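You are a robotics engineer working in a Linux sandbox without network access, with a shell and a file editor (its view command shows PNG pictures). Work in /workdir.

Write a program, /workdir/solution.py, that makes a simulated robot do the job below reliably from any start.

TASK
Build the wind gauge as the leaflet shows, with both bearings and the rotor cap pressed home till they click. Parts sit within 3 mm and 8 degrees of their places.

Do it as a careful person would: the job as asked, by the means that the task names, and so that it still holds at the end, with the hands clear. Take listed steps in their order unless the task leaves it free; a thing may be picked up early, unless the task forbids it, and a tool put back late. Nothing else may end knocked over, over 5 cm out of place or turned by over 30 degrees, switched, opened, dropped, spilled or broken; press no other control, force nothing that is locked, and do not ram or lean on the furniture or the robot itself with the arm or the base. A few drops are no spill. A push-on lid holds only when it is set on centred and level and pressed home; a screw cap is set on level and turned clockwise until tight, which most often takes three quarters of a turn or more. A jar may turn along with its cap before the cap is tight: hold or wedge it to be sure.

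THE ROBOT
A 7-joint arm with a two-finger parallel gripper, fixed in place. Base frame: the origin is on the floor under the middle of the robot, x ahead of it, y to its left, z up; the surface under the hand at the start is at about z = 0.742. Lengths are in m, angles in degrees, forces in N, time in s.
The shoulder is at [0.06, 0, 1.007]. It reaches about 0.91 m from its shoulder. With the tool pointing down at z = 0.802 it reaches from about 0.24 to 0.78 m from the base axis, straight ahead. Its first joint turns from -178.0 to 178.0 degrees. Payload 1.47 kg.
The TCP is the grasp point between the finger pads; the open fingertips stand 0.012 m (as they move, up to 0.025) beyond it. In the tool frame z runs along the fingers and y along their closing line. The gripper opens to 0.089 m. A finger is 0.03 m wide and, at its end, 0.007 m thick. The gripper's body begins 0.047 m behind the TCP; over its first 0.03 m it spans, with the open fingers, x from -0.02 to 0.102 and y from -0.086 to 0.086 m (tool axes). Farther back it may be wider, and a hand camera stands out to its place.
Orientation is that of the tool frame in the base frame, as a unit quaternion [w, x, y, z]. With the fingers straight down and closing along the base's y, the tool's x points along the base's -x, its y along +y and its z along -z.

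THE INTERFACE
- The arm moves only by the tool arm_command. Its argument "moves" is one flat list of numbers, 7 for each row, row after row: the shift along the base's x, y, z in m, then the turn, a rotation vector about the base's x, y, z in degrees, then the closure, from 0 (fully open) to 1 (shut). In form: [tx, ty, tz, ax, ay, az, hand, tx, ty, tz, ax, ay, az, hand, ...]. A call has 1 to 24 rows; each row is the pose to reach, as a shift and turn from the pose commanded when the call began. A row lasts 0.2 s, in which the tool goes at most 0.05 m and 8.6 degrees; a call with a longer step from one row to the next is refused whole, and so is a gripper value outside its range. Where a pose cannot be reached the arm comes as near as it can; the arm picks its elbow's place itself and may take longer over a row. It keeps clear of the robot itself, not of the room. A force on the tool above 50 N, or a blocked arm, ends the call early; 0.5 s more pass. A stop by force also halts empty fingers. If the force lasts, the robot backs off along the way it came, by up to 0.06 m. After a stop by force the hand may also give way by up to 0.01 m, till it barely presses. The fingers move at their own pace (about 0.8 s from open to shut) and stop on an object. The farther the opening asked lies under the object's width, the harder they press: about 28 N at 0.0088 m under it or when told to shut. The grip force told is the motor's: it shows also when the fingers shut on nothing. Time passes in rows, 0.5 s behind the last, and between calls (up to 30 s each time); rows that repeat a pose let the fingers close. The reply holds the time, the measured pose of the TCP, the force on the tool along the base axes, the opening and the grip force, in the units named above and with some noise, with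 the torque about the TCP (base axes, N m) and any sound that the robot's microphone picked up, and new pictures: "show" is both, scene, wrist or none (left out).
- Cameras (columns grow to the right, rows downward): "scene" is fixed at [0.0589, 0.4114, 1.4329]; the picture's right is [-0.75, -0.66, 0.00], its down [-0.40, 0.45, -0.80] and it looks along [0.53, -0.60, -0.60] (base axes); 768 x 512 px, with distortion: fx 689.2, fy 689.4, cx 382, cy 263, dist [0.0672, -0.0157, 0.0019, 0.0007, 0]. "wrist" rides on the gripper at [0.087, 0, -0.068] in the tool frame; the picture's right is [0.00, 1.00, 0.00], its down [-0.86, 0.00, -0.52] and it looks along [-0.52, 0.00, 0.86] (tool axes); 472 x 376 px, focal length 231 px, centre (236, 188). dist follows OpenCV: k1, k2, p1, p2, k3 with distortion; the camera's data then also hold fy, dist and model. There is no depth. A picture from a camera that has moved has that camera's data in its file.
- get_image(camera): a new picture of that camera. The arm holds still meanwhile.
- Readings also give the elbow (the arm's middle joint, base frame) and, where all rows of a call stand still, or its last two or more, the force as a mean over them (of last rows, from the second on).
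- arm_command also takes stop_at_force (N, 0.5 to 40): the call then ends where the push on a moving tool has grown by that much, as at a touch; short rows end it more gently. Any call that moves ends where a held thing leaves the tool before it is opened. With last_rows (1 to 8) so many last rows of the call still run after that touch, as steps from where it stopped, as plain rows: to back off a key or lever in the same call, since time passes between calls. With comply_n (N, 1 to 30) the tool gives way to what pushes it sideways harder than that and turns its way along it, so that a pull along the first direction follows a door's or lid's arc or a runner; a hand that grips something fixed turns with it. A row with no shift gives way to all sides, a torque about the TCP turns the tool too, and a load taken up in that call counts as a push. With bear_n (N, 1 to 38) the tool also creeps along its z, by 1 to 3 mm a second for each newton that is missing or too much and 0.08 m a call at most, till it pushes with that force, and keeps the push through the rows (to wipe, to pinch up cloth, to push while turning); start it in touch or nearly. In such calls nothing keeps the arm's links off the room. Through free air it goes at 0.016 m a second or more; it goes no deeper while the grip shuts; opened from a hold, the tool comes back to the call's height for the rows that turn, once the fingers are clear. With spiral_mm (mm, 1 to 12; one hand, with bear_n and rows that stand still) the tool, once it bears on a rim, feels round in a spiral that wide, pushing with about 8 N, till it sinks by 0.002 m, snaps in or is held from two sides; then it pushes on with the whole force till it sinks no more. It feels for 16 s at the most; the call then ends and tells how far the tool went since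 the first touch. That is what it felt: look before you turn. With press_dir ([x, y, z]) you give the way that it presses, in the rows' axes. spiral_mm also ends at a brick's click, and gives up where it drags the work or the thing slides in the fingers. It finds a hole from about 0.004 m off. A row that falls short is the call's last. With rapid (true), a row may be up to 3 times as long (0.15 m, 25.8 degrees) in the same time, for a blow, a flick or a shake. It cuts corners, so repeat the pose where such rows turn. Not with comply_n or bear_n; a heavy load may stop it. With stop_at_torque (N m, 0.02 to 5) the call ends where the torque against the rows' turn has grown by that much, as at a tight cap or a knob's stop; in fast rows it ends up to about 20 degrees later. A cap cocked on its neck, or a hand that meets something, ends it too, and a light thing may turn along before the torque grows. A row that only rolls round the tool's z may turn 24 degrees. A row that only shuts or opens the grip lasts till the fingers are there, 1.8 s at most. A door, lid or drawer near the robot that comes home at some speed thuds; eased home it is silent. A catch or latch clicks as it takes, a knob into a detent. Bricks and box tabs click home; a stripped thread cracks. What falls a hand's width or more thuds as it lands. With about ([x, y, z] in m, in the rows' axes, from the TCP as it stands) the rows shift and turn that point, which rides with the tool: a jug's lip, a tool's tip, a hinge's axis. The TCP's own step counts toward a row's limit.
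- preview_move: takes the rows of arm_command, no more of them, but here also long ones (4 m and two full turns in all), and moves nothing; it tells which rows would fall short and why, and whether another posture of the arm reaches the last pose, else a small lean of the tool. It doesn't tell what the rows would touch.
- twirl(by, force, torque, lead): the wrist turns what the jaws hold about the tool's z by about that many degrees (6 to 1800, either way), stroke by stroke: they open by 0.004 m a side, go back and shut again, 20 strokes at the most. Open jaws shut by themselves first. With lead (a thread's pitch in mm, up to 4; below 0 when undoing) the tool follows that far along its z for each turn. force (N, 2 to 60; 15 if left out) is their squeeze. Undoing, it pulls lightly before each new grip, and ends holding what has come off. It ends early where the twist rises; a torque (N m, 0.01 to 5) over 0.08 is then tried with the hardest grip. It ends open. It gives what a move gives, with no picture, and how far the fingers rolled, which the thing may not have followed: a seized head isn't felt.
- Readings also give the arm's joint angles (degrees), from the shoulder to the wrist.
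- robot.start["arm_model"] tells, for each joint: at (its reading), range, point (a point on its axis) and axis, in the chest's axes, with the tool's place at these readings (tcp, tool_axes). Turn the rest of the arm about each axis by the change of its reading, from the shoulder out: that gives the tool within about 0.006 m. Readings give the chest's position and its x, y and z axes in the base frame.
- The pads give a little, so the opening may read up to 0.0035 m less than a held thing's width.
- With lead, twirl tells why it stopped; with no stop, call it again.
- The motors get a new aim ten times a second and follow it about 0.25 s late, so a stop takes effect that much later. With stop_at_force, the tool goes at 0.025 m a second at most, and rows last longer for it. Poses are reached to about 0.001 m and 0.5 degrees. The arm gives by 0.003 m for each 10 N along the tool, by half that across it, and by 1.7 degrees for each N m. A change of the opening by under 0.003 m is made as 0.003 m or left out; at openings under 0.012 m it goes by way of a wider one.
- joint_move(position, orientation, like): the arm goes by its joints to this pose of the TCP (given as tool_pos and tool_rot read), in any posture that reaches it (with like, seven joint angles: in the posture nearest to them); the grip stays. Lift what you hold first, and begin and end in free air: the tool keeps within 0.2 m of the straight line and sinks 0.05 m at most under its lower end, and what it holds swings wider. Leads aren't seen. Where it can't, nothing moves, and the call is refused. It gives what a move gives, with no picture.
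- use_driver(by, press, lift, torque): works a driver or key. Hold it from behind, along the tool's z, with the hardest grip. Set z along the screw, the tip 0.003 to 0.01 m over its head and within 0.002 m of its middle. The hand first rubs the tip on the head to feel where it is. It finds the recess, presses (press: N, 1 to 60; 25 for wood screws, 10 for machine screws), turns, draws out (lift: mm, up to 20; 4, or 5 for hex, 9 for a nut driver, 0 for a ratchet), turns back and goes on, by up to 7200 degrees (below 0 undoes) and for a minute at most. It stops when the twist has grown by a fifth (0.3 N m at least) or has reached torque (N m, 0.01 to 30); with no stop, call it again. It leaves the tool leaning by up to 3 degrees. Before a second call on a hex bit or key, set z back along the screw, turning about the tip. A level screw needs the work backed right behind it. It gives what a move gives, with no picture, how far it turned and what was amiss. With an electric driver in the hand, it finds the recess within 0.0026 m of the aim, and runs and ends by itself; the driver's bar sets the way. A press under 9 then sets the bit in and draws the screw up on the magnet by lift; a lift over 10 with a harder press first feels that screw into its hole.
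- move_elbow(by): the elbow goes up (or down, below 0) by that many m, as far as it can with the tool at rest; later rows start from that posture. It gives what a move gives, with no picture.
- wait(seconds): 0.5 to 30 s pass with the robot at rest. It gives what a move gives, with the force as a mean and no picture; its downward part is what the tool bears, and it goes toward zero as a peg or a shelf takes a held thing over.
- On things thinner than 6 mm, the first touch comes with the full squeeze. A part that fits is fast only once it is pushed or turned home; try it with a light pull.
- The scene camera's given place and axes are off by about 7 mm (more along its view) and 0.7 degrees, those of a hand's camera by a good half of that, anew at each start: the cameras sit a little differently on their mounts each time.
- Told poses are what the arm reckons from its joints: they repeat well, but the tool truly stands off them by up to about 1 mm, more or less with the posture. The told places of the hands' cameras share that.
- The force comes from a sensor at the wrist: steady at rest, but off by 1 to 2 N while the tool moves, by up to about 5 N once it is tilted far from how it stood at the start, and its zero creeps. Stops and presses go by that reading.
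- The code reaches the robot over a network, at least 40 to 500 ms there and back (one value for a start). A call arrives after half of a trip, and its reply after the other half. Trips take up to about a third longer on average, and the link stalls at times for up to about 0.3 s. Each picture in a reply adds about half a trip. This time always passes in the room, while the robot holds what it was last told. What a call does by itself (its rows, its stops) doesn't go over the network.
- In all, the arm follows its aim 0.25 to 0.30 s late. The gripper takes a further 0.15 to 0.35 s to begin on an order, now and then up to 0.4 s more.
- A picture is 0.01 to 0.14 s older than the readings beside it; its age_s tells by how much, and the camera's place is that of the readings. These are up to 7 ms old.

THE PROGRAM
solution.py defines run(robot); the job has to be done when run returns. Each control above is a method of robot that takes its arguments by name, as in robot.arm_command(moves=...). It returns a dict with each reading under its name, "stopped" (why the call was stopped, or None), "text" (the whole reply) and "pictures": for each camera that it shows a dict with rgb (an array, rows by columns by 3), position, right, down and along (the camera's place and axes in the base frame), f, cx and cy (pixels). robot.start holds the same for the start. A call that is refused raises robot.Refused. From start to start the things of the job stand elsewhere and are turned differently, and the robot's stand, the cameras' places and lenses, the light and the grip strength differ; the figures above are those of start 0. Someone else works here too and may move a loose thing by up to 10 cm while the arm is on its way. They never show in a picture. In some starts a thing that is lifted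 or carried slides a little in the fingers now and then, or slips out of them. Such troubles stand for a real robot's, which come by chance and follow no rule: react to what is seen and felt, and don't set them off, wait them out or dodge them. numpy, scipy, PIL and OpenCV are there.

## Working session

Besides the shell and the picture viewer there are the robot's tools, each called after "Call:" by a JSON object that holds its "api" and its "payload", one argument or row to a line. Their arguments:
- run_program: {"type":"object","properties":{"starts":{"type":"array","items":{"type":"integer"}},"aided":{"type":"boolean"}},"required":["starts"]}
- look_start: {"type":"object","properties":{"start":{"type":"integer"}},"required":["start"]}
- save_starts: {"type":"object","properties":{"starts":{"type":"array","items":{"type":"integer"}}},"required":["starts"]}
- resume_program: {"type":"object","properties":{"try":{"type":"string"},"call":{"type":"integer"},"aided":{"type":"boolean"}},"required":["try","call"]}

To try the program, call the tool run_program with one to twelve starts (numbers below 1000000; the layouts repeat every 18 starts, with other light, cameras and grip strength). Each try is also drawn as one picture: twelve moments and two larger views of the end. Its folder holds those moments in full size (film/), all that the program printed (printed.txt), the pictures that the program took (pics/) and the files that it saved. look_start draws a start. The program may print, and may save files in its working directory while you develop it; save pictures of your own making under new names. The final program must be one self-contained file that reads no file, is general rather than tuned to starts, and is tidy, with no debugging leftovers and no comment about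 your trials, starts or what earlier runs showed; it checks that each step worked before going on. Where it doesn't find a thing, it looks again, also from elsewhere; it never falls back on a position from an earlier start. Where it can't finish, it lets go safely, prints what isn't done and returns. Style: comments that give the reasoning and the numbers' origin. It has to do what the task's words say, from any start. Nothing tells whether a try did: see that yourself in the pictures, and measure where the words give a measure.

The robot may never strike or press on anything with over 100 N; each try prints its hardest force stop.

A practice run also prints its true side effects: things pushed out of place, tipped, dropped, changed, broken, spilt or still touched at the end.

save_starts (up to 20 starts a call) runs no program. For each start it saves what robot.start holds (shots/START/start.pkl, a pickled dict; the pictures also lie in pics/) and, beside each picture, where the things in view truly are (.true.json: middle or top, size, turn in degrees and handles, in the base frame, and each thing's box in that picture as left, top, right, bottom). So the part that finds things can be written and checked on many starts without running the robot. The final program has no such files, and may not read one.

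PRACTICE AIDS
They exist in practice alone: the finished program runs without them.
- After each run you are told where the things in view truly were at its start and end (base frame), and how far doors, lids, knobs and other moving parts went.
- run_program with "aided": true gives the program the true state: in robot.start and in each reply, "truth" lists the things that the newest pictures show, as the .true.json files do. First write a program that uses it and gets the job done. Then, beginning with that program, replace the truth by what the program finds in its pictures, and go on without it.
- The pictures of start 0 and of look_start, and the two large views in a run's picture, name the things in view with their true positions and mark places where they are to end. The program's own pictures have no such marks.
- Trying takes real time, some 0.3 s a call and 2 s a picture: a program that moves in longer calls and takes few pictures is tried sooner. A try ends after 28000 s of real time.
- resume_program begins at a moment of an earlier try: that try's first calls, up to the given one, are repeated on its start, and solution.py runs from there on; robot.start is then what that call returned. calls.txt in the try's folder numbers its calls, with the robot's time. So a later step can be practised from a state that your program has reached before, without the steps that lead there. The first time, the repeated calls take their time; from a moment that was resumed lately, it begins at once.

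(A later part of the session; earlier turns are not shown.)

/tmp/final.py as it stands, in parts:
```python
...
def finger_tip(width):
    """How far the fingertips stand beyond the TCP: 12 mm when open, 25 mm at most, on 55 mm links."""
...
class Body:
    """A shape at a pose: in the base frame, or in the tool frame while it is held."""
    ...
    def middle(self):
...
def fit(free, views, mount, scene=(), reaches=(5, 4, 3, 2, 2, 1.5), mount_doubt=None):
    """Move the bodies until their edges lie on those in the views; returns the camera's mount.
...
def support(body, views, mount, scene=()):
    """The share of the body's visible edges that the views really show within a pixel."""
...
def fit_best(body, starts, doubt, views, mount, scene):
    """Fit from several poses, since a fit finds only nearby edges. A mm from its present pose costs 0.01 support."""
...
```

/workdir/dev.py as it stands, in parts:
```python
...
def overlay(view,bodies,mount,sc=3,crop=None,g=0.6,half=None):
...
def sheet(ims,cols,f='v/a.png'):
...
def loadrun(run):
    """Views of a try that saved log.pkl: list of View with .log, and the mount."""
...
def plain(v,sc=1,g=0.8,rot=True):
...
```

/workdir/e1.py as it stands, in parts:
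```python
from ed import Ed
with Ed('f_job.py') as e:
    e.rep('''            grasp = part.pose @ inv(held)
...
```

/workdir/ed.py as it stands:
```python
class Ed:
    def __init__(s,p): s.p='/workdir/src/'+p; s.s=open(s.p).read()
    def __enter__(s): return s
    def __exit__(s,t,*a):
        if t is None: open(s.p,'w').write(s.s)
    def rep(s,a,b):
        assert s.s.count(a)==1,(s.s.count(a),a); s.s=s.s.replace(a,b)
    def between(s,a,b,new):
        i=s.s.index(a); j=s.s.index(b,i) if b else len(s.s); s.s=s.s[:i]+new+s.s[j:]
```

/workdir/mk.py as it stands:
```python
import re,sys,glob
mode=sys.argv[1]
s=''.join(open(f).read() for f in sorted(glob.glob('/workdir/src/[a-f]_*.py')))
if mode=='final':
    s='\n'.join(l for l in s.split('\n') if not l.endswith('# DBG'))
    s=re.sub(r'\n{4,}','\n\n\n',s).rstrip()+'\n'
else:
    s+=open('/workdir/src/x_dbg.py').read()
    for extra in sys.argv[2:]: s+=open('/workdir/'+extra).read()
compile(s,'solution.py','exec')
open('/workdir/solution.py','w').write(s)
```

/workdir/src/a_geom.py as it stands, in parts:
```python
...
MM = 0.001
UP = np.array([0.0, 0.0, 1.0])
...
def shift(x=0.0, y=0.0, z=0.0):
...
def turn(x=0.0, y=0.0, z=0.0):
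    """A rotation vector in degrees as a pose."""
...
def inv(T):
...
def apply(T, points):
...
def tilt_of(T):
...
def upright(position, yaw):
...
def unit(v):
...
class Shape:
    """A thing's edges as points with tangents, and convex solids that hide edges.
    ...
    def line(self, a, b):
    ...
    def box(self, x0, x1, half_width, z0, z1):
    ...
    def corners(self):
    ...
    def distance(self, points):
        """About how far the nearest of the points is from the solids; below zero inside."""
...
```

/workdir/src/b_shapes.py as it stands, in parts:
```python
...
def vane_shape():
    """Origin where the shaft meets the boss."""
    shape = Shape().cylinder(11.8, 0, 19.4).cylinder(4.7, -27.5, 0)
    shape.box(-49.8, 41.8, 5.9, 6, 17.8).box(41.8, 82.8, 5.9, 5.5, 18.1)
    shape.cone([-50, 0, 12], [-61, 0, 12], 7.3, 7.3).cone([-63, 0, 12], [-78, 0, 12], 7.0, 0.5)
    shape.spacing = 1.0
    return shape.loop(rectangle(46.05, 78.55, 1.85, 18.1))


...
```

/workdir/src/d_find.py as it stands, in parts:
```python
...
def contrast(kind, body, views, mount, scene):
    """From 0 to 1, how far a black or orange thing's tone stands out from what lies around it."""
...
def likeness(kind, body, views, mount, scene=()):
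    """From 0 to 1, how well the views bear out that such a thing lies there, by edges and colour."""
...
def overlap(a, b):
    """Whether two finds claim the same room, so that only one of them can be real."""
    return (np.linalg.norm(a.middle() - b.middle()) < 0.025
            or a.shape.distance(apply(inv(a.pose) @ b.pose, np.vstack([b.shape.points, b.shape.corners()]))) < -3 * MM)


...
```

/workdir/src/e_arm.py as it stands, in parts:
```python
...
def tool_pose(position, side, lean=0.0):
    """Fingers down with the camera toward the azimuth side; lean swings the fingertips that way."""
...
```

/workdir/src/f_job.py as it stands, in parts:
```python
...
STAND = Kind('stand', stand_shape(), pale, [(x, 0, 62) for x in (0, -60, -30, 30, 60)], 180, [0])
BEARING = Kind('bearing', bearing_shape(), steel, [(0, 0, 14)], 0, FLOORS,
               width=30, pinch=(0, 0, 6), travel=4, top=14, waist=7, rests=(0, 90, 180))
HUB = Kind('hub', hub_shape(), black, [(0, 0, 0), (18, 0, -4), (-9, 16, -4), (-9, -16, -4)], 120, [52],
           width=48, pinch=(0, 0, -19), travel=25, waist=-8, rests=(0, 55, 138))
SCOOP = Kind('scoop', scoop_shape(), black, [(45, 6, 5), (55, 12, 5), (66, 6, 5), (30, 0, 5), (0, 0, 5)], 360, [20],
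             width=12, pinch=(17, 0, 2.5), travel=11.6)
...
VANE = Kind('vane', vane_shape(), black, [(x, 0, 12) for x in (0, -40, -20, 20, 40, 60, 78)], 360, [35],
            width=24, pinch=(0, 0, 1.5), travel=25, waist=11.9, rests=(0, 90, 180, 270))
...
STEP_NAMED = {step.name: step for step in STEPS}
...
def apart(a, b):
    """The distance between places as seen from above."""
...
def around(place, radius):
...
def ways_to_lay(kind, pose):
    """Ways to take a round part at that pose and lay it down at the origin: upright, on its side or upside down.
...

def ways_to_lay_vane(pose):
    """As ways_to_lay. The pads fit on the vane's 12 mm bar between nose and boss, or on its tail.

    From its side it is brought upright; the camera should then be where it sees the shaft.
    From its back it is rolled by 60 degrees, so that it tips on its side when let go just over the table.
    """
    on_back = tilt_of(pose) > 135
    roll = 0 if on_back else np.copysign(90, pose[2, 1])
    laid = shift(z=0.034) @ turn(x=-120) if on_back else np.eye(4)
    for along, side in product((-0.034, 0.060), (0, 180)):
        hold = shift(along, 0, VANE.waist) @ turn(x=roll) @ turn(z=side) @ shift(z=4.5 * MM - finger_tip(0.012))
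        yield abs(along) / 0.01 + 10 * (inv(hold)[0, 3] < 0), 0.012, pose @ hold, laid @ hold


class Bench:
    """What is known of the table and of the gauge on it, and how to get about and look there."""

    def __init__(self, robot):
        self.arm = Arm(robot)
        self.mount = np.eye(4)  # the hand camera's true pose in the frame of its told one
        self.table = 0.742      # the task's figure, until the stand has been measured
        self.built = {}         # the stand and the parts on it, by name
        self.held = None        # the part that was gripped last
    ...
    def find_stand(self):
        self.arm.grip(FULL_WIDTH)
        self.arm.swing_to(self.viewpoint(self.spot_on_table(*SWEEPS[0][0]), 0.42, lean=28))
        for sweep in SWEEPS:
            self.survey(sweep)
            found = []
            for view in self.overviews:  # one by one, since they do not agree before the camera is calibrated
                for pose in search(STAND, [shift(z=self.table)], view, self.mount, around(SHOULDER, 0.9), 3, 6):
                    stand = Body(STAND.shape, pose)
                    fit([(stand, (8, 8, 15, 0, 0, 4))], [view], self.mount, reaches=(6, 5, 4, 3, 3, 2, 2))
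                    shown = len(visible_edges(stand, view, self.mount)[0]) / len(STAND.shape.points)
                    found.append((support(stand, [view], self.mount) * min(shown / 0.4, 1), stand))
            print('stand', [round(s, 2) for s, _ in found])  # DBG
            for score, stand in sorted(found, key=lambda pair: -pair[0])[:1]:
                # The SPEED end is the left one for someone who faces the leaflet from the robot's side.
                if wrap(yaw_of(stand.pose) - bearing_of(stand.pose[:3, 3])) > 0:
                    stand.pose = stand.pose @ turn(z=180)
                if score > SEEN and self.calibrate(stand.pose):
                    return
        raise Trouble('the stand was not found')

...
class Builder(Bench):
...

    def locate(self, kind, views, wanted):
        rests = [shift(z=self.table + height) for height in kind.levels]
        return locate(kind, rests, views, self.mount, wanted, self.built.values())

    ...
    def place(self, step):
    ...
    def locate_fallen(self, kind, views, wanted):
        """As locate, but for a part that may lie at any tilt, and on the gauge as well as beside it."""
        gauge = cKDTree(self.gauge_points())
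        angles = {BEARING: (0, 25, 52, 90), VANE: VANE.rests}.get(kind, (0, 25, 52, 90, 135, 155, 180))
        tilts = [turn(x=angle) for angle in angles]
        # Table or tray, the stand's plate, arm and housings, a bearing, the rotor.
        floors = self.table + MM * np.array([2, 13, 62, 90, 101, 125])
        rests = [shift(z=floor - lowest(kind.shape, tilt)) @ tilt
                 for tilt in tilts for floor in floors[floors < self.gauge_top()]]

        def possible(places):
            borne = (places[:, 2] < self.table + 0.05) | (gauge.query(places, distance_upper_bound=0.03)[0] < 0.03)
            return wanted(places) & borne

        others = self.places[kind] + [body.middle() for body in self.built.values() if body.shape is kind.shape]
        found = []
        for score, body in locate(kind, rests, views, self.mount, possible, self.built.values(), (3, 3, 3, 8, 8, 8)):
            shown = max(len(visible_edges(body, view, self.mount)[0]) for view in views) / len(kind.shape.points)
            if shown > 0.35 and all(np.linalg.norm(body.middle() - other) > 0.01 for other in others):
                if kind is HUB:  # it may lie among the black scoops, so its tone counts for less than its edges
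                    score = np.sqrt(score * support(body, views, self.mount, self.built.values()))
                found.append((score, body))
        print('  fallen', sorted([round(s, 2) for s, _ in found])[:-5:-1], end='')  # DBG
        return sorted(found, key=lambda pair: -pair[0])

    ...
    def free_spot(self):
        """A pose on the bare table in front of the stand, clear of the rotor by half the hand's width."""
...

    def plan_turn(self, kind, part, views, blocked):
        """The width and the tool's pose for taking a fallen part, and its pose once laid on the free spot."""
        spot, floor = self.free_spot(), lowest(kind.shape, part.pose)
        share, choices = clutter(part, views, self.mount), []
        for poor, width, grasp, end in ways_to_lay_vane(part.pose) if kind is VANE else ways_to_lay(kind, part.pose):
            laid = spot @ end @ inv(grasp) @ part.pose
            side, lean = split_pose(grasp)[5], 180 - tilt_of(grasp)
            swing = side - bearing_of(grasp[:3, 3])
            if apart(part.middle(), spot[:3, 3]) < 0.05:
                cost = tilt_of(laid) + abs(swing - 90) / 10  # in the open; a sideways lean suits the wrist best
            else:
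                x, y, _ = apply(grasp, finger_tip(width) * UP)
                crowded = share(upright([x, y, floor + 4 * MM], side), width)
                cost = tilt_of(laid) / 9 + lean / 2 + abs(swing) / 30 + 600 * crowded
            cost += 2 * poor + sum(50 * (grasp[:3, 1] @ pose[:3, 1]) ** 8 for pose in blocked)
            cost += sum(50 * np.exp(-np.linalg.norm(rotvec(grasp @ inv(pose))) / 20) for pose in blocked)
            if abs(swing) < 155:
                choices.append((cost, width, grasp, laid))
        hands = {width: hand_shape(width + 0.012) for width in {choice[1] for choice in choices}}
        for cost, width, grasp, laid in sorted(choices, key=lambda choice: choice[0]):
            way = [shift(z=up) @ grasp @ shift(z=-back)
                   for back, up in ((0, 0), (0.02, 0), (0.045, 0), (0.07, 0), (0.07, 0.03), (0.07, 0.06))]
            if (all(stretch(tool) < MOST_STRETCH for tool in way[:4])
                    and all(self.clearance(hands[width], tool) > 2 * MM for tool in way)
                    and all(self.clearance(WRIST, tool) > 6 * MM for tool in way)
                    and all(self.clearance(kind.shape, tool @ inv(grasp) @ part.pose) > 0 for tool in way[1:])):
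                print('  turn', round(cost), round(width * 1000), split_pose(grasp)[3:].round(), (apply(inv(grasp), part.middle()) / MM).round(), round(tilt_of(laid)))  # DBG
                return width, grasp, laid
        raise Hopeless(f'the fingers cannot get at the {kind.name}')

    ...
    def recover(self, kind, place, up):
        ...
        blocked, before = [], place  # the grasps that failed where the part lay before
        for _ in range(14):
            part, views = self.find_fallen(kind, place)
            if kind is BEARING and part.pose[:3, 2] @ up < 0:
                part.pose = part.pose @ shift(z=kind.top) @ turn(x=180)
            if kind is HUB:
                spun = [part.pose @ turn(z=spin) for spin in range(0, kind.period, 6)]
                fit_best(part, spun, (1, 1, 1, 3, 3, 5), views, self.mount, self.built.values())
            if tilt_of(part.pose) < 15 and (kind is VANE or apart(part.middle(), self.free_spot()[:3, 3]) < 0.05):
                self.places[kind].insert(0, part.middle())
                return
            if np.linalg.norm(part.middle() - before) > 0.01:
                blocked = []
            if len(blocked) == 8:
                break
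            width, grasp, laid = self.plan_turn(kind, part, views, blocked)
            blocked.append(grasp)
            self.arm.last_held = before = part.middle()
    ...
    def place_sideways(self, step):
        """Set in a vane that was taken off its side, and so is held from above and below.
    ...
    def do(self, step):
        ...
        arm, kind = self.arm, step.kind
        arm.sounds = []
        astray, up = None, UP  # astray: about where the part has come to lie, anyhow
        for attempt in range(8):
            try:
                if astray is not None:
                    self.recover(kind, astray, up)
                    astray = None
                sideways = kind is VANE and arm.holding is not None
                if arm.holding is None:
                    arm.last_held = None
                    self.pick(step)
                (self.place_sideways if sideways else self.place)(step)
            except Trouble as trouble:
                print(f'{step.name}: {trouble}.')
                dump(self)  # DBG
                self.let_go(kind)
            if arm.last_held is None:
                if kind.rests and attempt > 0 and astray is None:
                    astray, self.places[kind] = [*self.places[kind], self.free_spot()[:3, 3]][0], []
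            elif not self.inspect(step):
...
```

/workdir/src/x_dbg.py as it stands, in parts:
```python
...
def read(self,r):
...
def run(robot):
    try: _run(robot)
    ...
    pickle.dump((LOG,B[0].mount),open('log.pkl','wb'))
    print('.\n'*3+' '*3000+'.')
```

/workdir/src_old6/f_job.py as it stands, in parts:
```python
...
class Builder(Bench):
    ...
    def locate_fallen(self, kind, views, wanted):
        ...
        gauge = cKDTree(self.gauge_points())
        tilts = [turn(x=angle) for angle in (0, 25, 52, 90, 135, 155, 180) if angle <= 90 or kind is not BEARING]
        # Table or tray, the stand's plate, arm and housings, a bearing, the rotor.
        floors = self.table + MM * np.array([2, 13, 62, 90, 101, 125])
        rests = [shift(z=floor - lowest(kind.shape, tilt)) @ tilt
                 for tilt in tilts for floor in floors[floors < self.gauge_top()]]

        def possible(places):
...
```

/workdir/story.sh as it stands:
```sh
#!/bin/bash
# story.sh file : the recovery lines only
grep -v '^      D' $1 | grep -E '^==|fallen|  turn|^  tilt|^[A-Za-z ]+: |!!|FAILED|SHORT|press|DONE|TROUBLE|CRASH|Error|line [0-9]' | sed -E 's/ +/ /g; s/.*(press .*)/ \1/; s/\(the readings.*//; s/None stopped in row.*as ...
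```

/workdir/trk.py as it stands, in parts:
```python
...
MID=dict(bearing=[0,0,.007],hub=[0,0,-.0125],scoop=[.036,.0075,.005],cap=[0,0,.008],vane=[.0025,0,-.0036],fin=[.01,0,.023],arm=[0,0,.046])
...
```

Call:
{"api": "run_program", "payload": {
  "starts": [245,246,247],
  "aided": true
}}

```text
start 245: the program ran to its end; ended at 907 s after 305 calls; force stops 0; side effects: none; picture: runs/032_start245/film.png
truly, at the start (base frame, m): wind gauge arm middle [0.649, -0.116, 0.779], turned -94.0 degrees; rotor hub middle [0.696, 0.251, 0.773], turned -94.0 degrees; wind scoop middle [0.723, 0.159, 0.758], turned -94.0 degrees; wind scoop middle [0.648, 0.163, 0.758], turned -94.0 degrees; wind scoop middle [0.574, 0.168, 0.758], turned -94.0 degrees; wind vane middle [0.67, -0.396, 0.765], turned -90.0 degrees; tail fin middle [0.595, -0.379, 0.773], turned -90.0 degrees; sealed bearing middle [0.525, -0.359, 0.744], turned -90.0 degrees; sealed bearing middle [0.525, -0.434, 0.744], turned -90.0 degrees; rotor cap middle [0.597, 0.258, 0.745], turned -94.0 degrees; vane parts tray middle [0.6, -0.399, 0.75], turned -90.0 degrees
truly, at the end (base frame, m): wind gauge arm middle [0.649, -0.116, 0.779], turned -94.0 degrees; rotor hub middle [0.696, 0.251, 0.773], turned -94.0 degrees; wind scoop middle [0.723, 0.159, 0.758], turned -94.0 degrees; wind scoop middle [0.648, 0.163, 0.758], turned -94.0 degrees; wind scoop middle [0.574, 0.168, 0.758], turned -94.0 degrees; wind vane middle [0.605, -0.221, 0.757], turned -92.0 degrees; tail fin middle [0.595, -0.379, 0.773], turned -90.0 degrees; sealed bearing middle [0.525, -0.359, 0.744], turned -90.0 degrees; sealed bearing middle [0.642, -0.226, 0.827], turned -81.0 degrees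; rotor cap middle [0.597, 0.258, 0.745], turned -94.0 degrees
                                                                                                                                                                                                                                                                                                                                                                                                                                                                                                                                                                                                                                                                                                                                                                                                                                                                                                                                                                                                                                                                                                                                                                                                                                                                                                                                                                                                                                                                                                                                                                                                                                                                                                                                                                                                                                                                                                                                                                                                                                                                                                                                                                                                                                                                                                                                                                                                                                 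                                                                                                                                                                 .

start 246: the program ran to its end; ended at 938 s after 311 calls; force stops 0; side effects: none; picture: runs/032_start246/film.png
truly, at the start (base frame, m): wind gauge arm middle [0.684, 0.003, 0.793], turned -91.0 degrees; rotor hub middle [0.714, 0.373, 0.786], turned -91.0 degrees; wind scoop middle [0.745, 0.282, 0.772], turned -91.0 degrees; wind scoop middle [0.67, 0.283, 0.772], turned -91.0 degrees; wind scoop middle [0.595, 0.284, 0.772], turned -91.0 degrees; wind vane middle [0.687, -0.279, 0.779], turned -78.0 degrees; tail fin middle [0.61, -0.277, 0.786], turned -78.0 degrees; sealed bearing middle [0.538, -0.271, 0.758], turned -78.0 degrees; sealed bearing middle [0.553, -0.345, 0.758], turned -78.0 degrees; rotor cap middle [0.614, 0.374, 0.759], turned -91.0 degrees; rotor parts tray middle [0.663, 0.304, 0.764], turned -91.0 degrees
truly, at the end (base frame, m): wind gauge arm middle [0.684, 0.003, 0.793], turned -91.0 degrees; rotor hub middle [0.714, 0.373, 0.786], turned -91.0 degrees; wind scoop middle [0.745, 0.282, 0.772], turned -91.0 degrees; wind scoop middle [0.67, 0.283, 0.772], turned -91.0 degrees; wind scoop middle [0.595, 0.284, 0.772], turned -91.0 degrees; wind vane middle [0.594, -0.296, 0.776], turned -53.0 degrees; tail fin middle [0.551, -0.3, 0.752], turned -71.0 degrees; sealed bearing middle [0.537, -0.271, 0.758], turned -78.0 degrees; sealed bearing middle [0.682, -0.107, 0.841], turned -68.0 degrees; rotor cap middle [0.614, 0.374, 0.759], turned -91.0 degrees
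                                                                                                                                                                                                                                                                                                                                                                                                                                                                                                                                                                                                                                                                                                                                                                                                                                                                                                                                                                                                                                                                                                                                                                                                                                                                                                                                                                                                                                                                                                                                                                                                                                                                                                                                                                                                                                                                                                                                                                                                                                                                                                                                                                                                                                                                                                                                                                                                                                                                                                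                                                                                                  .

start 247: the program ran to its end; ended at 2166 s after 1048 calls; force stops 0; side effects: none; picture: runs/032_start247/film.png
truly, at the start (base frame, m): wind gauge arm middle [0.701, 0.07, 0.793], turned -75.0 degrees; rotor hub middle [0.631, 0.434, 0.786], turned -75.0 degrees; wind scoop middle [0.686, 0.355, 0.772], turned -75.0 degrees; wind scoop middle [0.613, 0.336, 0.772], turned -75.0 degrees; wind scoop middle [0.541, 0.317, 0.772], turned -75.0 degrees; wind vane middle [0.8, -0.206, 0.779], turned -82.0 degrees; tail fin middle [0.724, -0.199, 0.786], turned -82.0 degrees; sealed bearing middle [0.652, -0.19, 0.758], turned -82.0 degrees; sealed bearing middle [0.663, -0.264, 0.758], turned -82.0 degrees; rotor cap middle [0.534, 0.409, 0.759], turned -75.0 degrees; rotor parts tray middle [0.601, 0.354, 0.764], turned -75.0 degrees
truly, at the end (base frame, m): wind gauge arm middle [0.701, 0.07, 0.793], turned -75.0 degrees; rotor hub middle [0.631, 0.434, 0.786], turned -75.0 degrees; wind scoop middle [0.686, 0.355, 0.772], turned -75.0 degrees; wind scoop middle [0.613, 0.336, 0.772], turned -75.0 degrees; wind scoop middle [0.541, 0.317, 0.772], turned -75.0 degrees; wind vane middle [0.545, 0.023, 0.771], turned -82.0 degrees; tail fin middle [0.724, -0.199, 0.786], turned -82.0 degrees; sealed bearing middle [0.652, -0.19, 0.758], turned -82.0 degrees; sealed bearing middle [0.728, -0.036, 0.841], turned -61.0 degrees; rotor cap middle [0.534, 0.409, 0.759], turned -75.0 degrees
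                                                                                                                                                                                                                                                                                                                                                                                                                                                                                                                                                                                                                                                                                                                                                                                                                                                                                                                                                                                                                                                                                                                                                                                                                                                                                                                                                                                                                                                                                                                                                                                                                                                                                                                                                                                                                                                                                                                                                                                                                                                                                                                                                                                                                                                                                                                                                                                                                                                                                                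                                                                                                  .
```

```bash
cd /workdir && for s in 245 246 247; do echo "#### $s"; ./story.sh runs/032_start$s/printed.txt 120 | cut -c1-700 | head -7;  grep -m1 "D wind vane" runs/032_start$s/printed.txt; done; python3 - <<'EOF'
exec(open('trk.py').read().split("if __name")[0])
a=Body(SCOOP.shape,upright([0,0,0],-80)); a.pose=shift(*([0.666,0.432,0.768]-a.middle()))@a.pose
b=Body(SCOOP.shape,upright([0,0,0],113)); b.pose=shift(*([0.688,0.394,0.768]-b.middle()))@b.pose
print(a.shape.distance(apply(inv(a.pose)@b.pose,b.shape.corners())),apply(a.pose,[.0558,0,0]),apply(b.pose,[.0558,0,0]))
ims=[]
for s in (245,246,247):
    vs,m=loadrun(f'runs/032_start{s}')
    ims.append(plain([v for v in vs if 'look_round' in v.log['tag']][1],0.9,0.7,False))
sheet(ims,3)
EOF
```

```text
#### 245
== vane bearing 69.8| press [-3. 1. 20.] ['snap'] [-1.1 -0.3 -2.4]
== vane 171.6|vane: SIMULATED DROP.| stand 0.77 4 [-0.1 -0.2] f0.37, 0.27 f0.47, 0.38 f0.27, 0.2 f0.53, 0.46 f0.29, 0.2 f0.25, 0.14 f0.26 f0.69, 0.45 f0.27,|Not done: vane, fin.|DONE 907.0|
      D wind vane [0.605, -0.221, 0.757] -92.0 13
#### 246
== vane bearing 64.0| press [-1. 1. 23.] ['snap'] [ 0.8 0.4 -2.5]
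== vane 170.4|vane: SIMULATED DROP.| stand 0.85 4 [0.4 0. ] f0.47, 0.21 f0.41, 0.14 f0.53, 0.4 f0.47, 0.09 f0.04 f0.63, 0.4 f0.42, 0.1 f0.24 f0.64, 0.55 f0.|Not done: vane, fin.|DONE 937.8|
      D wind vane [0.594, -0.296, 0.776] -53.0 165
#### 247
== vane bearing 68.8| press [ 0. -0. 16.] ['snap'] [-0.7 -0.4 -2.7]
== vane 159.5|vane: SIMULATED DROP.| stand 0.75 4 [-0.1 -0. ] f0.78, 0.36 f0.85, 0.16 T tilt 180 err [ 0.2 -0.3 0.4] 50.4| tilt 179 [ 0.103 -0.106 0.025]| turn 40 12 [ 1. -0. -55.] [50. -0. 4.] 120| turn weight 0.59| SHORT . . . . . . . . . . . . . . . . . . . .| stand 0.66 4 [-0.1 0.2] f0.78, 0.41 f0.81, 0.11 T tilt 180 err [-0.4 0.6 0.4] 48.8| tilt 179 [ 0.015 -0.16 0.025]| turn 135 12 [ 1. -1. 115.] [43. 0. 4.] 120| turn weight 0.49| SHORT [ 0.5 -0.1 -9.4]F[0.2 0. 2.5]| stand 0.51 4 [ 0.3 -0. ] f0.8, 0.47 T tilt 180 err [-0.2 -0.4 0.5] 26.9| tilt 179 [ 0.019 -0.174 0.025]| turn 134 12 [ 0. -1. 102.] [43. 0. 4.] 120| turn weight 0.64| SHORT . . . . . . . . . . . . . . . . . . .| stand 0.53
      D wind vane [0.616, -0.044, 0.771] -55.0 180
-0.0016148043011433647 [0.6695 0.4124 0.7631] [0.6802 0.4124 0.7631]
```

View /workdir/v/a.png

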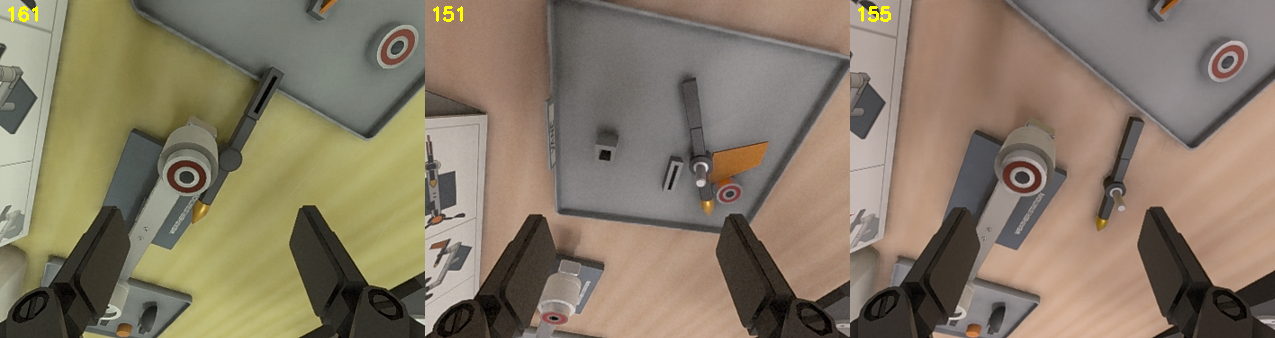

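```bash
cd /workdir && cat > /tmp/e7.py <<'EOF'
from ed import Ed
with Ed('d_find.py') as e:
    e.between("    return (np.linalg.norm(a.middle() - b.middle()) < 0.025","\n\ndef locate",'''    cores = np.vstack([(corners + corners.mean(axis=0)) / 2 for _, corners in b.shape.solids])
    return np.linalg.norm(a.middle() - b.middle()) < 0.025 or a.shape.distance(apply(inv(a.pose) @ b.pose, cores)) < 0
''')
with Ed('f_job.py') as e:
    e.between("def ways_to_lay_vane(pose):","class Bench:",'''def ways_to_lay_vane(pose):
    """As ways_to_lay. From its back the vane is turned on its side by the shaft, and otherwise brought upright.

    For that the pads fit on its bar behind the nose or on the tail, best with the camera on the shaft's side.
    """
    shaft, bar = 0.0094, 0.012
    if tilt_of(pose) > 135:
        tips = shift(z=-finger_tip(shaft))
        for way in (-1, 1):  # the pads' corners stay 3 mm off the boss at first and off the table at last
            hold = shift(0, 0.004 * way, -0.0105) @ turn(x=30 * way) @ turn(z=90 * way) @ tips
            yield 0, shaft, pose @ hold, tool_pose(0.016 * UP, 180, 60) @ tips
    else:
        roll = 180 if tilt_of(pose) < 45 else np.copysign(90, pose[2, 1])
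        for along, side in product((-0.034, 0.060), (0, 180)):
            hold = shift(along, 0, VANE.waist) @ turn(x=roll) @ turn(z=side) @ shift(z=4.5 * MM - finger_tip(bar))
            yield abs(along) / 0.01 + 10 * (inv(hold)[0, 3] < 0), bar, pose @ hold, hold


''')
    e.between("        angles = {BEARING","        rests = [shift(z=floor",'''        tilts = [turn(x=angle) for angle in (0, 25, 52, 90, 135, 155, 180) if angle <= 90 or kind is not BEARING]
        # Table or tray, the stand's plate, arm and housings, a bearing, the rotor.
        floors = self.table + MM * np.array([2, 13, 62, 90, 101, 125])
        if kind is VANE:  # too long to stay on the gauge, but one end may rest on something
            tilts, floors = [turn(y=pitch) @ turn(x=roll) for roll in kind.rests for pitch in (-13, 0, 13)], floors[:1]
''')
    e.rep('''            if tilt_of(part.pose) < 15 and (kind is VANE or apart(part.middle(), self.free_spot()[:3, 3]) < 0.05):
''','''            in_holder = kind is VANE and tilt_of(part.pose) < 3
            if in_holder or (kind.top and tilt_of(part.pose) < 15 and self.on_free_spot(part)):
''')
    e.rep('''    def plan_turn(self''','''    def on_free_spot(self, part):
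        return apart(part.middle(), self.free_spot()[:3, 3]) < 0.05

    def plan_turn(self''')
    e.rep("if apart(part.middle(), spot[:3, 3]) < 0.05:","if self.on_free_spot(part):")
    e.rep('''                sideways = kind is VANE and arm.holding is not None
''','')
    e.rep('''                (self.place_sideways if sideways else self.place)(step)
''','''                if kind is VANE and abs(self.held.pose[1, 2]) > 0.7:
                    self.place_sideways(step)
                else:
                    self.place(step)
''')
EOF
PYTHONPATH=. python3 /tmp/e7.py && python3 /tmp/r322b.py | cut -c1-150; python3 mk.py debug drop4.py
```

```text
[(0.8, [0.517, 0.408, 0.768], -81, 0.8), (0.74, [0.591, 0.42, 0.768], -80, 0.74), (0.68, [0.665, 0.433, 0.768], -80, 0.68), (0.19, [0.687, 0.352, 0.76
[(0.79, [0.666, 0.432, 0.768], -80, 0.79), (0.76, [0.517, 0.408, 0.768], -81, 0.76), (0.25, [0.457, 0.479, 0.768], -80, 0.37), (0.21, [0.477, 0.379, 0
[(0.7, [0.665, 0.432, 0.768], -80, 0.7), (0.16, [0.709, 0.481, 0.768], 98, 0.33), (0.15, [0.752, 0.506, 0.768], -83, 0.28), (0.14, [0.785, 0.31, 0.768
```

Call:
{"api": "run_program", "payload": {
  "starts": [245,247,248],
  "aided": true
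}}

```text
start 245: the program ran to its end; ended at 851 s after 280 calls; force stops 0; side effects: none; picture: runs/033_start245/film.png
truly, at the start (base frame, m): wind gauge arm middle [0.649, -0.116, 0.779], turned -94.0 degrees; rotor hub middle [0.696, 0.251, 0.773], turned -94.0 degrees; wind scoop middle [0.723, 0.159, 0.758], turned -94.0 degrees; wind scoop middle [0.648, 0.163, 0.758], turned -94.0 degrees; wind scoop middle [0.574, 0.168, 0.758], turned -94.0 degrees; wind vane middle [0.67, -0.396, 0.765], turned -90.0 degrees; tail fin middle [0.595, -0.379, 0.773], turned -90.0 degrees; sealed bearing middle [0.525, -0.359, 0.744], turned -90.0 degrees; sealed bearing middle [0.525, -0.434, 0.744], turned -90.0 degrees; rotor cap middle [0.597, 0.258, 0.745], turned -94.0 degrees; vane parts tray middle [0.6, -0.399, 0.75], turned -90.0 degrees
truly, at the end (base frame, m): wind gauge arm middle [0.649, -0.116, 0.779], turned -94.0 degrees; rotor hub middle [0.696, 0.251, 0.773], turned -94.0 degrees; wind scoop middle [0.723, 0.159, 0.758], turned -94.0 degrees; wind scoop middle [0.648, 0.163, 0.758], turned -94.0 degrees; wind scoop middle [0.574, 0.168, 0.758], turned -94.0 degrees; wind vane middle [0.595, -0.207, 0.751], turned -91.0 degrees; tail fin middle [0.595, -0.379, 0.773], turned -90.0 degrees; sealed bearing middle [0.525, -0.359, 0.744], turned -90.0 degrees; sealed bearing middle [0.642, -0.226, 0.827], turned -83.0 degrees; rotor cap middle [0.597, 0.258, 0.745], turned -94.0 degrees
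                                                                                                                                                                                                                                                                                                                                                                                                                                                                                                                                                                                                                                                                                                                                                                                                                                                                                                                                                                                                                                                                                                                                                                                                                                                                                                                                                                                                                                                                                                                                                                                                                                                                                                                                                                                                                                                                                                                                                                                                                                                                                                                                                                                                                                                                                                                                                                                                                                                                                                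                                                                                                  .

start 247: the program ran to its end; ended at 816 s after 305 calls; force stops 0; side effects: none; picture: runs/033_start247/film.png
truly, at the start (base frame, m): wind gauge arm middle [0.701, 0.07, 0.793], turned -75.0 degrees; rotor hub middle [0.631, 0.434, 0.786], turned -75.0 degrees; wind scoop middle [0.686, 0.355, 0.772], turned -75.0 degrees; wind scoop middle [0.613, 0.336, 0.772], turned -75.0 degrees; wind scoop middle [0.541, 0.317, 0.772], turned -75.0 degrees; wind vane middle [0.8, -0.206, 0.779], turned -82.0 degrees; tail fin middle [0.724, -0.199, 0.786], turned -82.0 degrees; sealed bearing middle [0.652, -0.19, 0.758], turned -82.0 degrees; sealed bearing middle [0.663, -0.264, 0.758], turned -82.0 degrees; rotor cap middle [0.534, 0.409, 0.759], turned -75.0 degrees; rotor parts tray middle [0.601, 0.354, 0.764], turned -75.0 degrees
truly, at the end (base frame, m): wind gauge arm middle [0.701, 0.07, 0.793], turned -75.0 degrees; rotor hub middle [0.631, 0.434, 0.786], turned -75.0 degrees; wind scoop middle [0.686, 0.355, 0.772], turned -75.0 degrees; wind scoop middle [0.613, 0.336, 0.772], turned -75.0 degrees; wind scoop middle [0.541, 0.317, 0.772], turned -75.0 degrees; wind vane middle [0.754, -0.182, 0.763], turned -77.0 degrees; tail fin middle [0.724, -0.2, 0.786], turned -82.0 degrees; sealed bearing middle [0.652, -0.19, 0.758], turned -82.0 degrees; sealed bearing middle [0.728, -0.036, 0.841], turned -60.0 degrees; rotor cap middle [0.534, 0.409, 0.759], turned -75.0 degrees
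                                                                                                                                                                                                                                                                                                                                                                                                                                                                                                                                                                                                                                                                                                                                                                                                                                                                                                                                                                                                                                                                                                                                                                                                                                                                                                                                                                                                                                                                                                                                                                                                                                                                                                                                                                                                                                                                                                                                                                                                                                                                                                                                                                                                                                                                                                                                                                                                                                                                                                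                                                                                                  .

start 248: the program ran to its end; ended at 1024 s after 394 calls; force stops 0; side effects: none; picture: runs/033_start248/film.png
truly, at the start (base frame, m): wind gauge arm middle [0.687, -0.178, 0.791], turned -95.0 degrees; rotor hub middle [0.743, 0.189, 0.785], turned -95.0 degrees; wind scoop middle [0.768, 0.096, 0.77], turned -95.0 degrees; wind scoop middle [0.693, 0.102, 0.77], turned -95.0 degrees; wind scoop middle [0.618, 0.108, 0.77], turned -95.0 degrees; wind vane middle [0.686, -0.503, 0.777], turned -111.0 degrees; tail fin middle [0.623, -0.459, 0.785], turned -112.0 degrees; sealed bearing middle [0.565, -0.415, 0.756], turned -112.0 degrees; sealed bearing middle [0.538, -0.485, 0.756], turned -112.0 degrees; rotor cap middle [0.643, 0.197, 0.757], turned -95.0 degrees; rotor parts tray middle [0.687, 0.124, 0.762], turned -95.0 degrees
truly, at the end (base frame, m): wind gauge arm middle [0.687, -0.178, 0.791], turned -95.0 degrees; rotor hub middle [0.743, 0.189, 0.785], turned -95.0 degrees; wind scoop middle [0.768, 0.096, 0.77], turned -95.0 degrees; wind scoop middle [0.693, 0.102, 0.77], turned -95.0 degrees; wind scoop middle [0.618, 0.108, 0.77], turned -95.0 degrees; wind vane middle [0.594, -0.269, 0.757], turned -65.0 degrees; tail fin middle [0.623, -0.459, 0.785], turned -112.0 degrees; sealed bearing middle [0.565, -0.415, 0.756], turned -112.0 degrees; sealed bearing middle [0.677, -0.287, 0.839], turned -91.0 degrees; rotor cap middle [0.643, 0.197, 0.757], turned -95.0 degrees
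                                                                                                                                                                                                                                                                                                                                                                                                                                                                                                                                                                                                                                                                                                                                                                                                                                                                                                                                                                                                                                                                                                                                                                                                                                                                                                                                                                                                                                                                                                                                                                                                                                                                                                                                                                                                                                                                                                                                                                                                                                                                                                                                                                                                                                                                                                                                                                                                                                                                                                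                                                                                                  .
```

```bash
cd /workdir && for d in runs/033_*; do echo "#### $d"; ./story.sh $d/printed.txt 120 | cut -c1-1100 | sed -n 2,5p;  grep -m1 "D wind vane" $d/printed.txt; grep -o "true up.*" $d/printed.txt | tr '\n' '|'; done
```

```text
#### runs/033_start245
== vane 169.6|vane: SIMULATED DROP.| stand 0.74 4 [-0.3 0.2] f0.38, 0.29 f0.55, 0.34 f0.39, 0.14 f0.65, 0.58 f0.41, 0.13 f0.3, 0.2 f0.08, 0.03 f0.6, 0.39 f0|Not done: vane, fin.|DONE 851.2|
      D wind vane [0.595, -0.207, 0.751] -91.0 90
#### runs/033_start247
== vane 156.6|vane: SIMULATED DROP.| stand 0.79 4 [0. 0.1] f0.41, 0.24 f0.57, 0.47 f0.24 f0.16, 0.1 f0.51, 0.44 f0.22 f0.31 f0.24, 0.15 f0.56, 0.36 f0.38, 0|Not done: vane, fin.|DONE 816.1|
      D wind vane [0.754, -0.182, 0.763] -77.0 92
#### runs/033_start248
== vane 170.0|vane: SIMULATED DROP.| stand 0.75 4 [ 0.1 -0. ] f0.74, 0.36 T tilt 92 err [ 0.2 -0.2 0.7] -3.9| tilt 91 [ 0.109 -0.075 0.011]| turn 12 12 [ 4. 1. -66.] [ 50. -16. 20.] 0|Picking up the vane: the fingers did not close on the vane.| stand 0.65 4 [ 0.5 -0.1] f0.69, 0.55 T tilt 92 err [ 0. -0.1 0.8] -3.6| tilt 93 [ 0.11 -0.076 0.011]| turn 85 12 [ 4. -1. 114.] [-50. 16. 20.] 0|Picking up the vane: the fingers did not close on the vane.| stand 0.69 4 [0.1 0.1] f0.71, 0.5 T tilt 92 err [-0.2 -0.2 0.7] -3.3| tilt 92 [ 0.11 -0.077 0.011]| turn 158 12 [ 4. -1. -66.] [ 51. -16. 20.] 0|Picking up the vane: the fingers did not close on the vane.| stand 0.64 4 [-0. 0.] f0.7, 0.54 T tilt 92 err [-0.3 -0.4 0.9] -3.2| tilt 93 [ 0.11 -0.077 0.011]| turn 234 12 [ 4. -1. 114.] [-51. 16. 20.] 0|Picking up the vane: the fingers did not close on the vane.| stand 0.64 4 [0. 0.] f0.69, 0.49 T tilt 92 err [-0.2 -0.5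 1. ] -3.4| tilt 93 [ 0.11 -0.077 0.011]| turn 306 12 [ 5. -1. -66.] [ 50. -16. 20.] 0|Picking up the vane: the fingers did not close on the vane.| stand 0.64 4 [-0.1 -0. ] f0.7, 0.4
      D wind vane [0.596, -0.268, 0.757] -66.0 92
```

```bash
cd /workdir && cat > /tmp/v1.py <<'EOF'
exec(open('trk.py').read().split("if __name")[0])
ims=[]
for s in (245,247,248):
    vs,m=loadrun(f'runs/033_start{s}')
    r=[v for v in vs if 'look_round' in v.log['tag']][:4]
    t=[t for v in r for t in v.log['truth'] if t['name']=='wind vane'][0]
    best=[]
    for sg in (1,-1):
        P=turn(z=t['yaw'])@turn(x=sg*t['tilt']); P=shift(*(t['centre']-apply(P,MID['vane'])))@P
        b=Body(VANE.shape,P); sc=[Body(STAND.shape,r[0].log['built']['stand'])]
        fit([(b,(1,1,1,2,2,2))],r,m,sc); best.append((round(support(b,r,m,sc),2),round(contrast(VANE,b,r,m,sc),2),sg,b))
    print(t.get('size'),[x[:3] for x in best]); b=max(best,key=lambda x:x[0])[3]
    v=min(r,key=lambda v:apart(v.camera[:3,3],b.middle()))
    ims.append(overlay(v,[b],m,sc=3,crop=b.middle(),half=80))
sheet(ims,3)
EOF
python3 /tmp/v1.py
```

```text
[0.161, 0.024, 0.048] [(0.16, 0.27, 1), (0.42, 0.74, -1)]
[0.161, 0.024, 0.048] [(0.58, 0.68, 1), (0.1, 0.34, -1)]
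[0.161, 0.024, 0.048] [(0.7, 1.0, 1), (0.14, 0.22, -1)]
```

View /workdir/v/a.png

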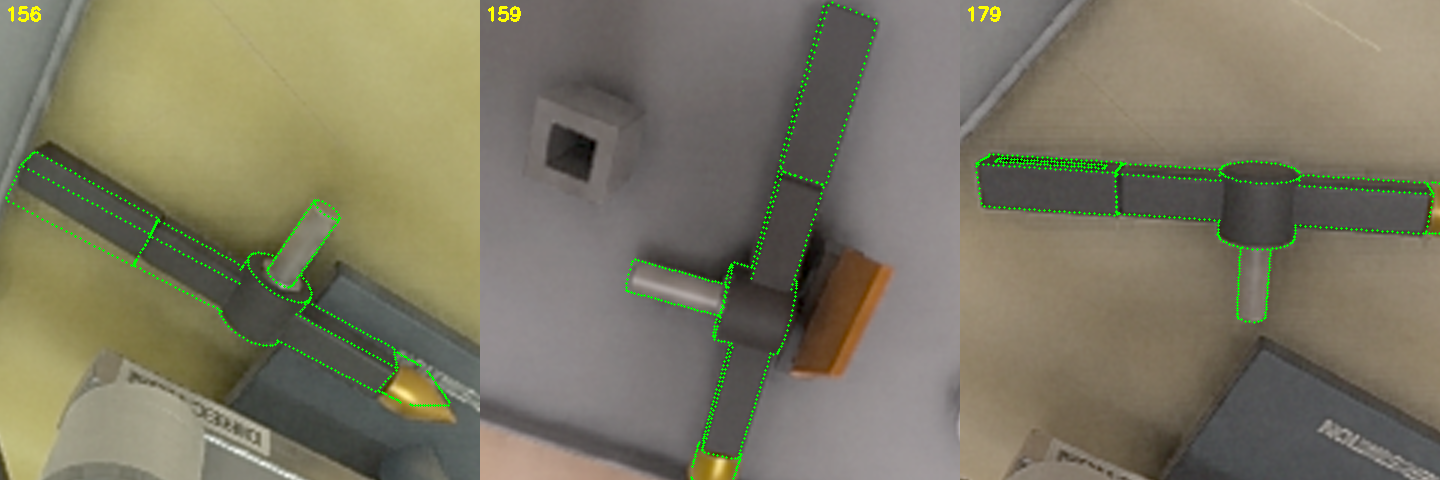

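```bash
cd /workdir && cat > /tmp/e8.py <<'EOF'
from ed import Ed
with Ed('f_job.py') as e:
    e.rep('''            tilts, floors = [turn(y=pitch) @ turn(x=roll) for roll in kind.rests for pitch in (-13, 0, 13)], floors[:1]
''','''            tilts = [turn(y=pitch) @ turn(x=roll) for roll in kind.rests for pitch in range(-15, 16, 5)]
            floors = floors[:1]
''')
EOF
PYTHONPATH=. python3 /tmp/e8.py; cat > /tmp/v2.py <<'EOF'
exec(open('trk.py').read().split("if __name")[0])
import time
for run in sys.argv[1:]:
    vs,m=loadrun('runs/'+run)
    r=[v for v in vs if 'look_round' in v.log['tag']][:4]
    t=[t for v in r for t in v.log['truth'] if t['name']=='wind vane'][0]
    b=Builder.__new__(Builder); b.mount=m; b.places={VANE:[]}
    b.built={k:Body(STAND.shape if k=='stand' else STEP_NAMED[k].kind.shape,p) for k,p in r[0].log['built'].items()}; b.table=b.built['stand'].pose[2,3]
    t0=time.time(); f=b.locate_fallen(VANE,r,around(np.array(t['centre']),0.2)); p=f[0][1]
    print(run,round(time.time()-t0),((apply(p.pose,MID['vane'])-t['centre'])*1000).round(1),t['tilt'],round(tilt_of(p.pose)),'pitch',round(np.degrees(p.pose[2,0])),round(support(p,r,m,b.built.values()),2),round(contrast(VANE,p,r,m,b.built.values()),2),end=' ')
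    print([round(support(Body(Shape().line([43,s*5.9,z],[82,s*5.9,z]),p.pose),r,m,b.built.values()),1) for s in [np.sign(p.pose[2,1])] for z in (2.5,3.5,4,4.5,5.5)])
EOF
(python3 /tmp/v2.py 033_start245 033_start247 033_start248 > /tmp/o1 &  python3 /tmp/v2.py 032_start245 032_start246 032_start247 > /tmp/o2; wait); cat /tmp/o1 /tmp/o2
```

```text
Still running in the background as job /tmp/bash_jobs.1000/83cb25b471e5 (pid 10372).
```

```bash
cat /tmp/o1 /tmp/o2; top -bn1 | sed -n 7,11p; echo $OMP_NUM_THREADS
```

```text
  PID USER      PR  NI    VIRT    RES    SHR S  %CPU  %MEM     TIME+ COMMAND
10378 agent     20   0  871472 416220  51624 R  97.1  10.2   9:37.18 python3.13
10379 agent     20   0  994312 539140  51632 R  97.1  13.2   9:37.88 python3.13
    1 root      10 -10   66600  14196  10136 S   0.0   0.3   3:50.68 process_a+
    2 root      20   0       0      0      0 S   0.0   0.0   0:00.01 kthreadd
```

```bash
kill -- -$(cat /tmp/bash_jobs.1000/83cb25b471e5/pid); cd /workdir && cat > /tmp/e9.py <<'EOF'
from ed import Ed
with Ed('f_job.py') as e:
    e.between("        if kind is VANE:  # too long","        rests = [shift(z=floor",'''        if kind is VANE:  # it is too long to stay on the gauge
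            tilts, floors = [turn(x=roll) for roll in kind.rests], floors[:1] + 3 * MM
''')
    e.rep('''                if kind is HUB:  # it may lie''','''                if kind is VANE and len(found) < 3:  # either end may rest on something
                    level_axis = unit(np.cross(UP, body.pose[:3, 0])) @ body.pose[:3, :3]
                    starts = [body.pose @ turn(*pitch * level_axis) for pitch in range(-16, 17, 4)]
                    fit_best(body, starts, doubt, views, self.mount, self.built.values())
                    fit([(body, doubt)], views, self.mount, self.built.values())
                    score = likeness(kind, body, views, self.mount, self.built.values())
                if kind is HUB:  # it may lie''')
    e.rep("if kind is HUB:  # it may lie among the black scoops, so its tone counts for less than its edges","if kind.tone is black:  # it may lie among dark things, so its tone counts for less than its edges")
    e.rep('''        found = []
        for score, body in locate(kind, rests, views, self.mount, possible, self.built.values(), (3, 3, 3, 8, 8, 8)):''','''        found, doubt = [], (3, 3, 3, 8, 8, 8)
        for score, body in locate(kind, rests, views, self.mount, possible, self.built.values(), doubt):''')
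EOF
PYTHONPATH=. python3 /tmp/e9.py; export OMP_NUM_THREADS=1 OPENBLAS_NUM_THREADS=1; (timeout 500 python3 -u /tmp/v2.py 033_start245 033_start247 033_start248 > /tmp/o1 &  timeout 500 python3 -u /tmp/v2.py 032_start245 032_start246 032_start247 > /tmp/o2; wait); cat /tmp/o1 /tmp/o2
```

```text
   best [-0.1 -0.   0. ] [-0.1 -0.5  0. ] 0.39   best [ 0.3 -0.  -0.1] [ 0.3  0.9 -0.1] 0.4   best [ 0.3 -0.4 -0.7] [ 3.1 -1.1  1.2] 0.58  fallen [0.52, 0.38, 0.38, 0.31]033_start245 68 [-0.4  0.2 -1.9] 90 87 pitch -7 0.61 0.74 [0.3, 0.3, 0.0, 0.4, 0.8]
   best [0.2 0.  0.4] [ 0.1 -2.  -0.2] 0.6   best [-0.8 -0.4 -1.1] [-0.  -1.1  0.2] 0.34   best [0.  0.  0.2] [-0.3 -0.2  0. ] 0.31  fallen [0.49, 0.32, 0.28, 0.28]033_start247 65 [ 0.1  0.3 -0.1] 92 94 pitch -4 0.6 0.68 [0.0, 0.3, 0.9, 0.9, 0.6]
   best [-0.9  0.5 -1.7] [-0.   2.3 -0. ] 0.71   best [ 0.  -0.2  0.1] [ 0.3 -0.  -0.1] 0.41   best [-0.  0. -0.] [ 0.  0. -0.] 0.42  fallen [0.72, 0.39, 0.34, 0.21]033_start248 75 [ 0.1 -0.2  0.5] 92 91 pitch -4 0.72 1.0 [0.2, 0.0, 0.3, 0.8, 0.7]
   best [ 0.2 -0.3 -0.1] [0.6 0.3 0. ] 0.43   best [-1.4 -0.9 -1.7] [-0.8  2.2  0.2] 0.36   best [-0.  0. -0.] [ 0. -0. -0.] 0.34  fallen [0.47, 0.4, 0.33, 0.27]032_start245 74 [-100.2 -155.6  -10.4] 13 90 pitch -2 0.48 0.99 [0.0, 0.5, 0.5, 0.5, 0.9]
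   best [0.6 0.3 0.1] [-1.6  2.7  0. ] 0.58   best [-0.7 -0.2 -0.7] [-0.1 -0.4  0.1] 0.27   best [ 0.1 -0.2 -0. ] [0.2 0.  0.2] 0.34  fallen [0.6, 0.29, 0.27, 0.26]032_start246 56 [-0.   0.7  1. ] 165 169 pitch -2 0.65 0.83 [0.3, 0.3, 0.4, 0.8, 0.8]
   best [ 0.   0.1 -0.1] [-0.3 -0.  -0. ] 0.77   best [-0.1  0.2 -0.1] [ 0.1  0.1 -0.1] 0.47   best [ 0.1  0.1 -0.1] [-0.3  0.5 -0. ] 0.43  fallen [0.77, 0.44, 0.42, 0.36]032_start247 69 [ 0.3 -0.3  0.4] 180 180 pitch 0 0.77 1.0 [0.5, 0.7, 0.7, 0.9, 1.0]
```

```bash
cd /workdir && cat > /tmp/e10.py <<'EOF'
from ed import Ed
with Ed('b_shapes.py') as e:
    e.rep("box(41.8, 82.8, 5.9, 5.5, 18.1)","box(41.8, 82.8, 5.9, 4.5, 18.1)")
with Ed('f_job.py') as e:
    e.between("                if kind is VANE and len(found) < 3:","                if kind.tone is black:","")
    e.rep("score = np.sqrt(score * support(body, views, self.mount, self.built.values()))","score = np.cbrt(score * support(body, views, self.mount, self.built.values()) ** 2)")
    e.rep("    shaft, bar = 0.0094, 0.012\n","    shaft, bar = 0.0094, 0.013  # the bar is 12 mm square, and 14 mm high at the tail\n")
with Ed('x_dbg.py') as e:
    e.rep("print('.\\n'*3+' '*3000+'.')","print('.\\n'*3+'\\n'*3000+'.')")
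EOF
PYTHONPATH=. python3 /tmp/e10.py; python3 mk.py debug drop4.py
```

```text
(no output)
```

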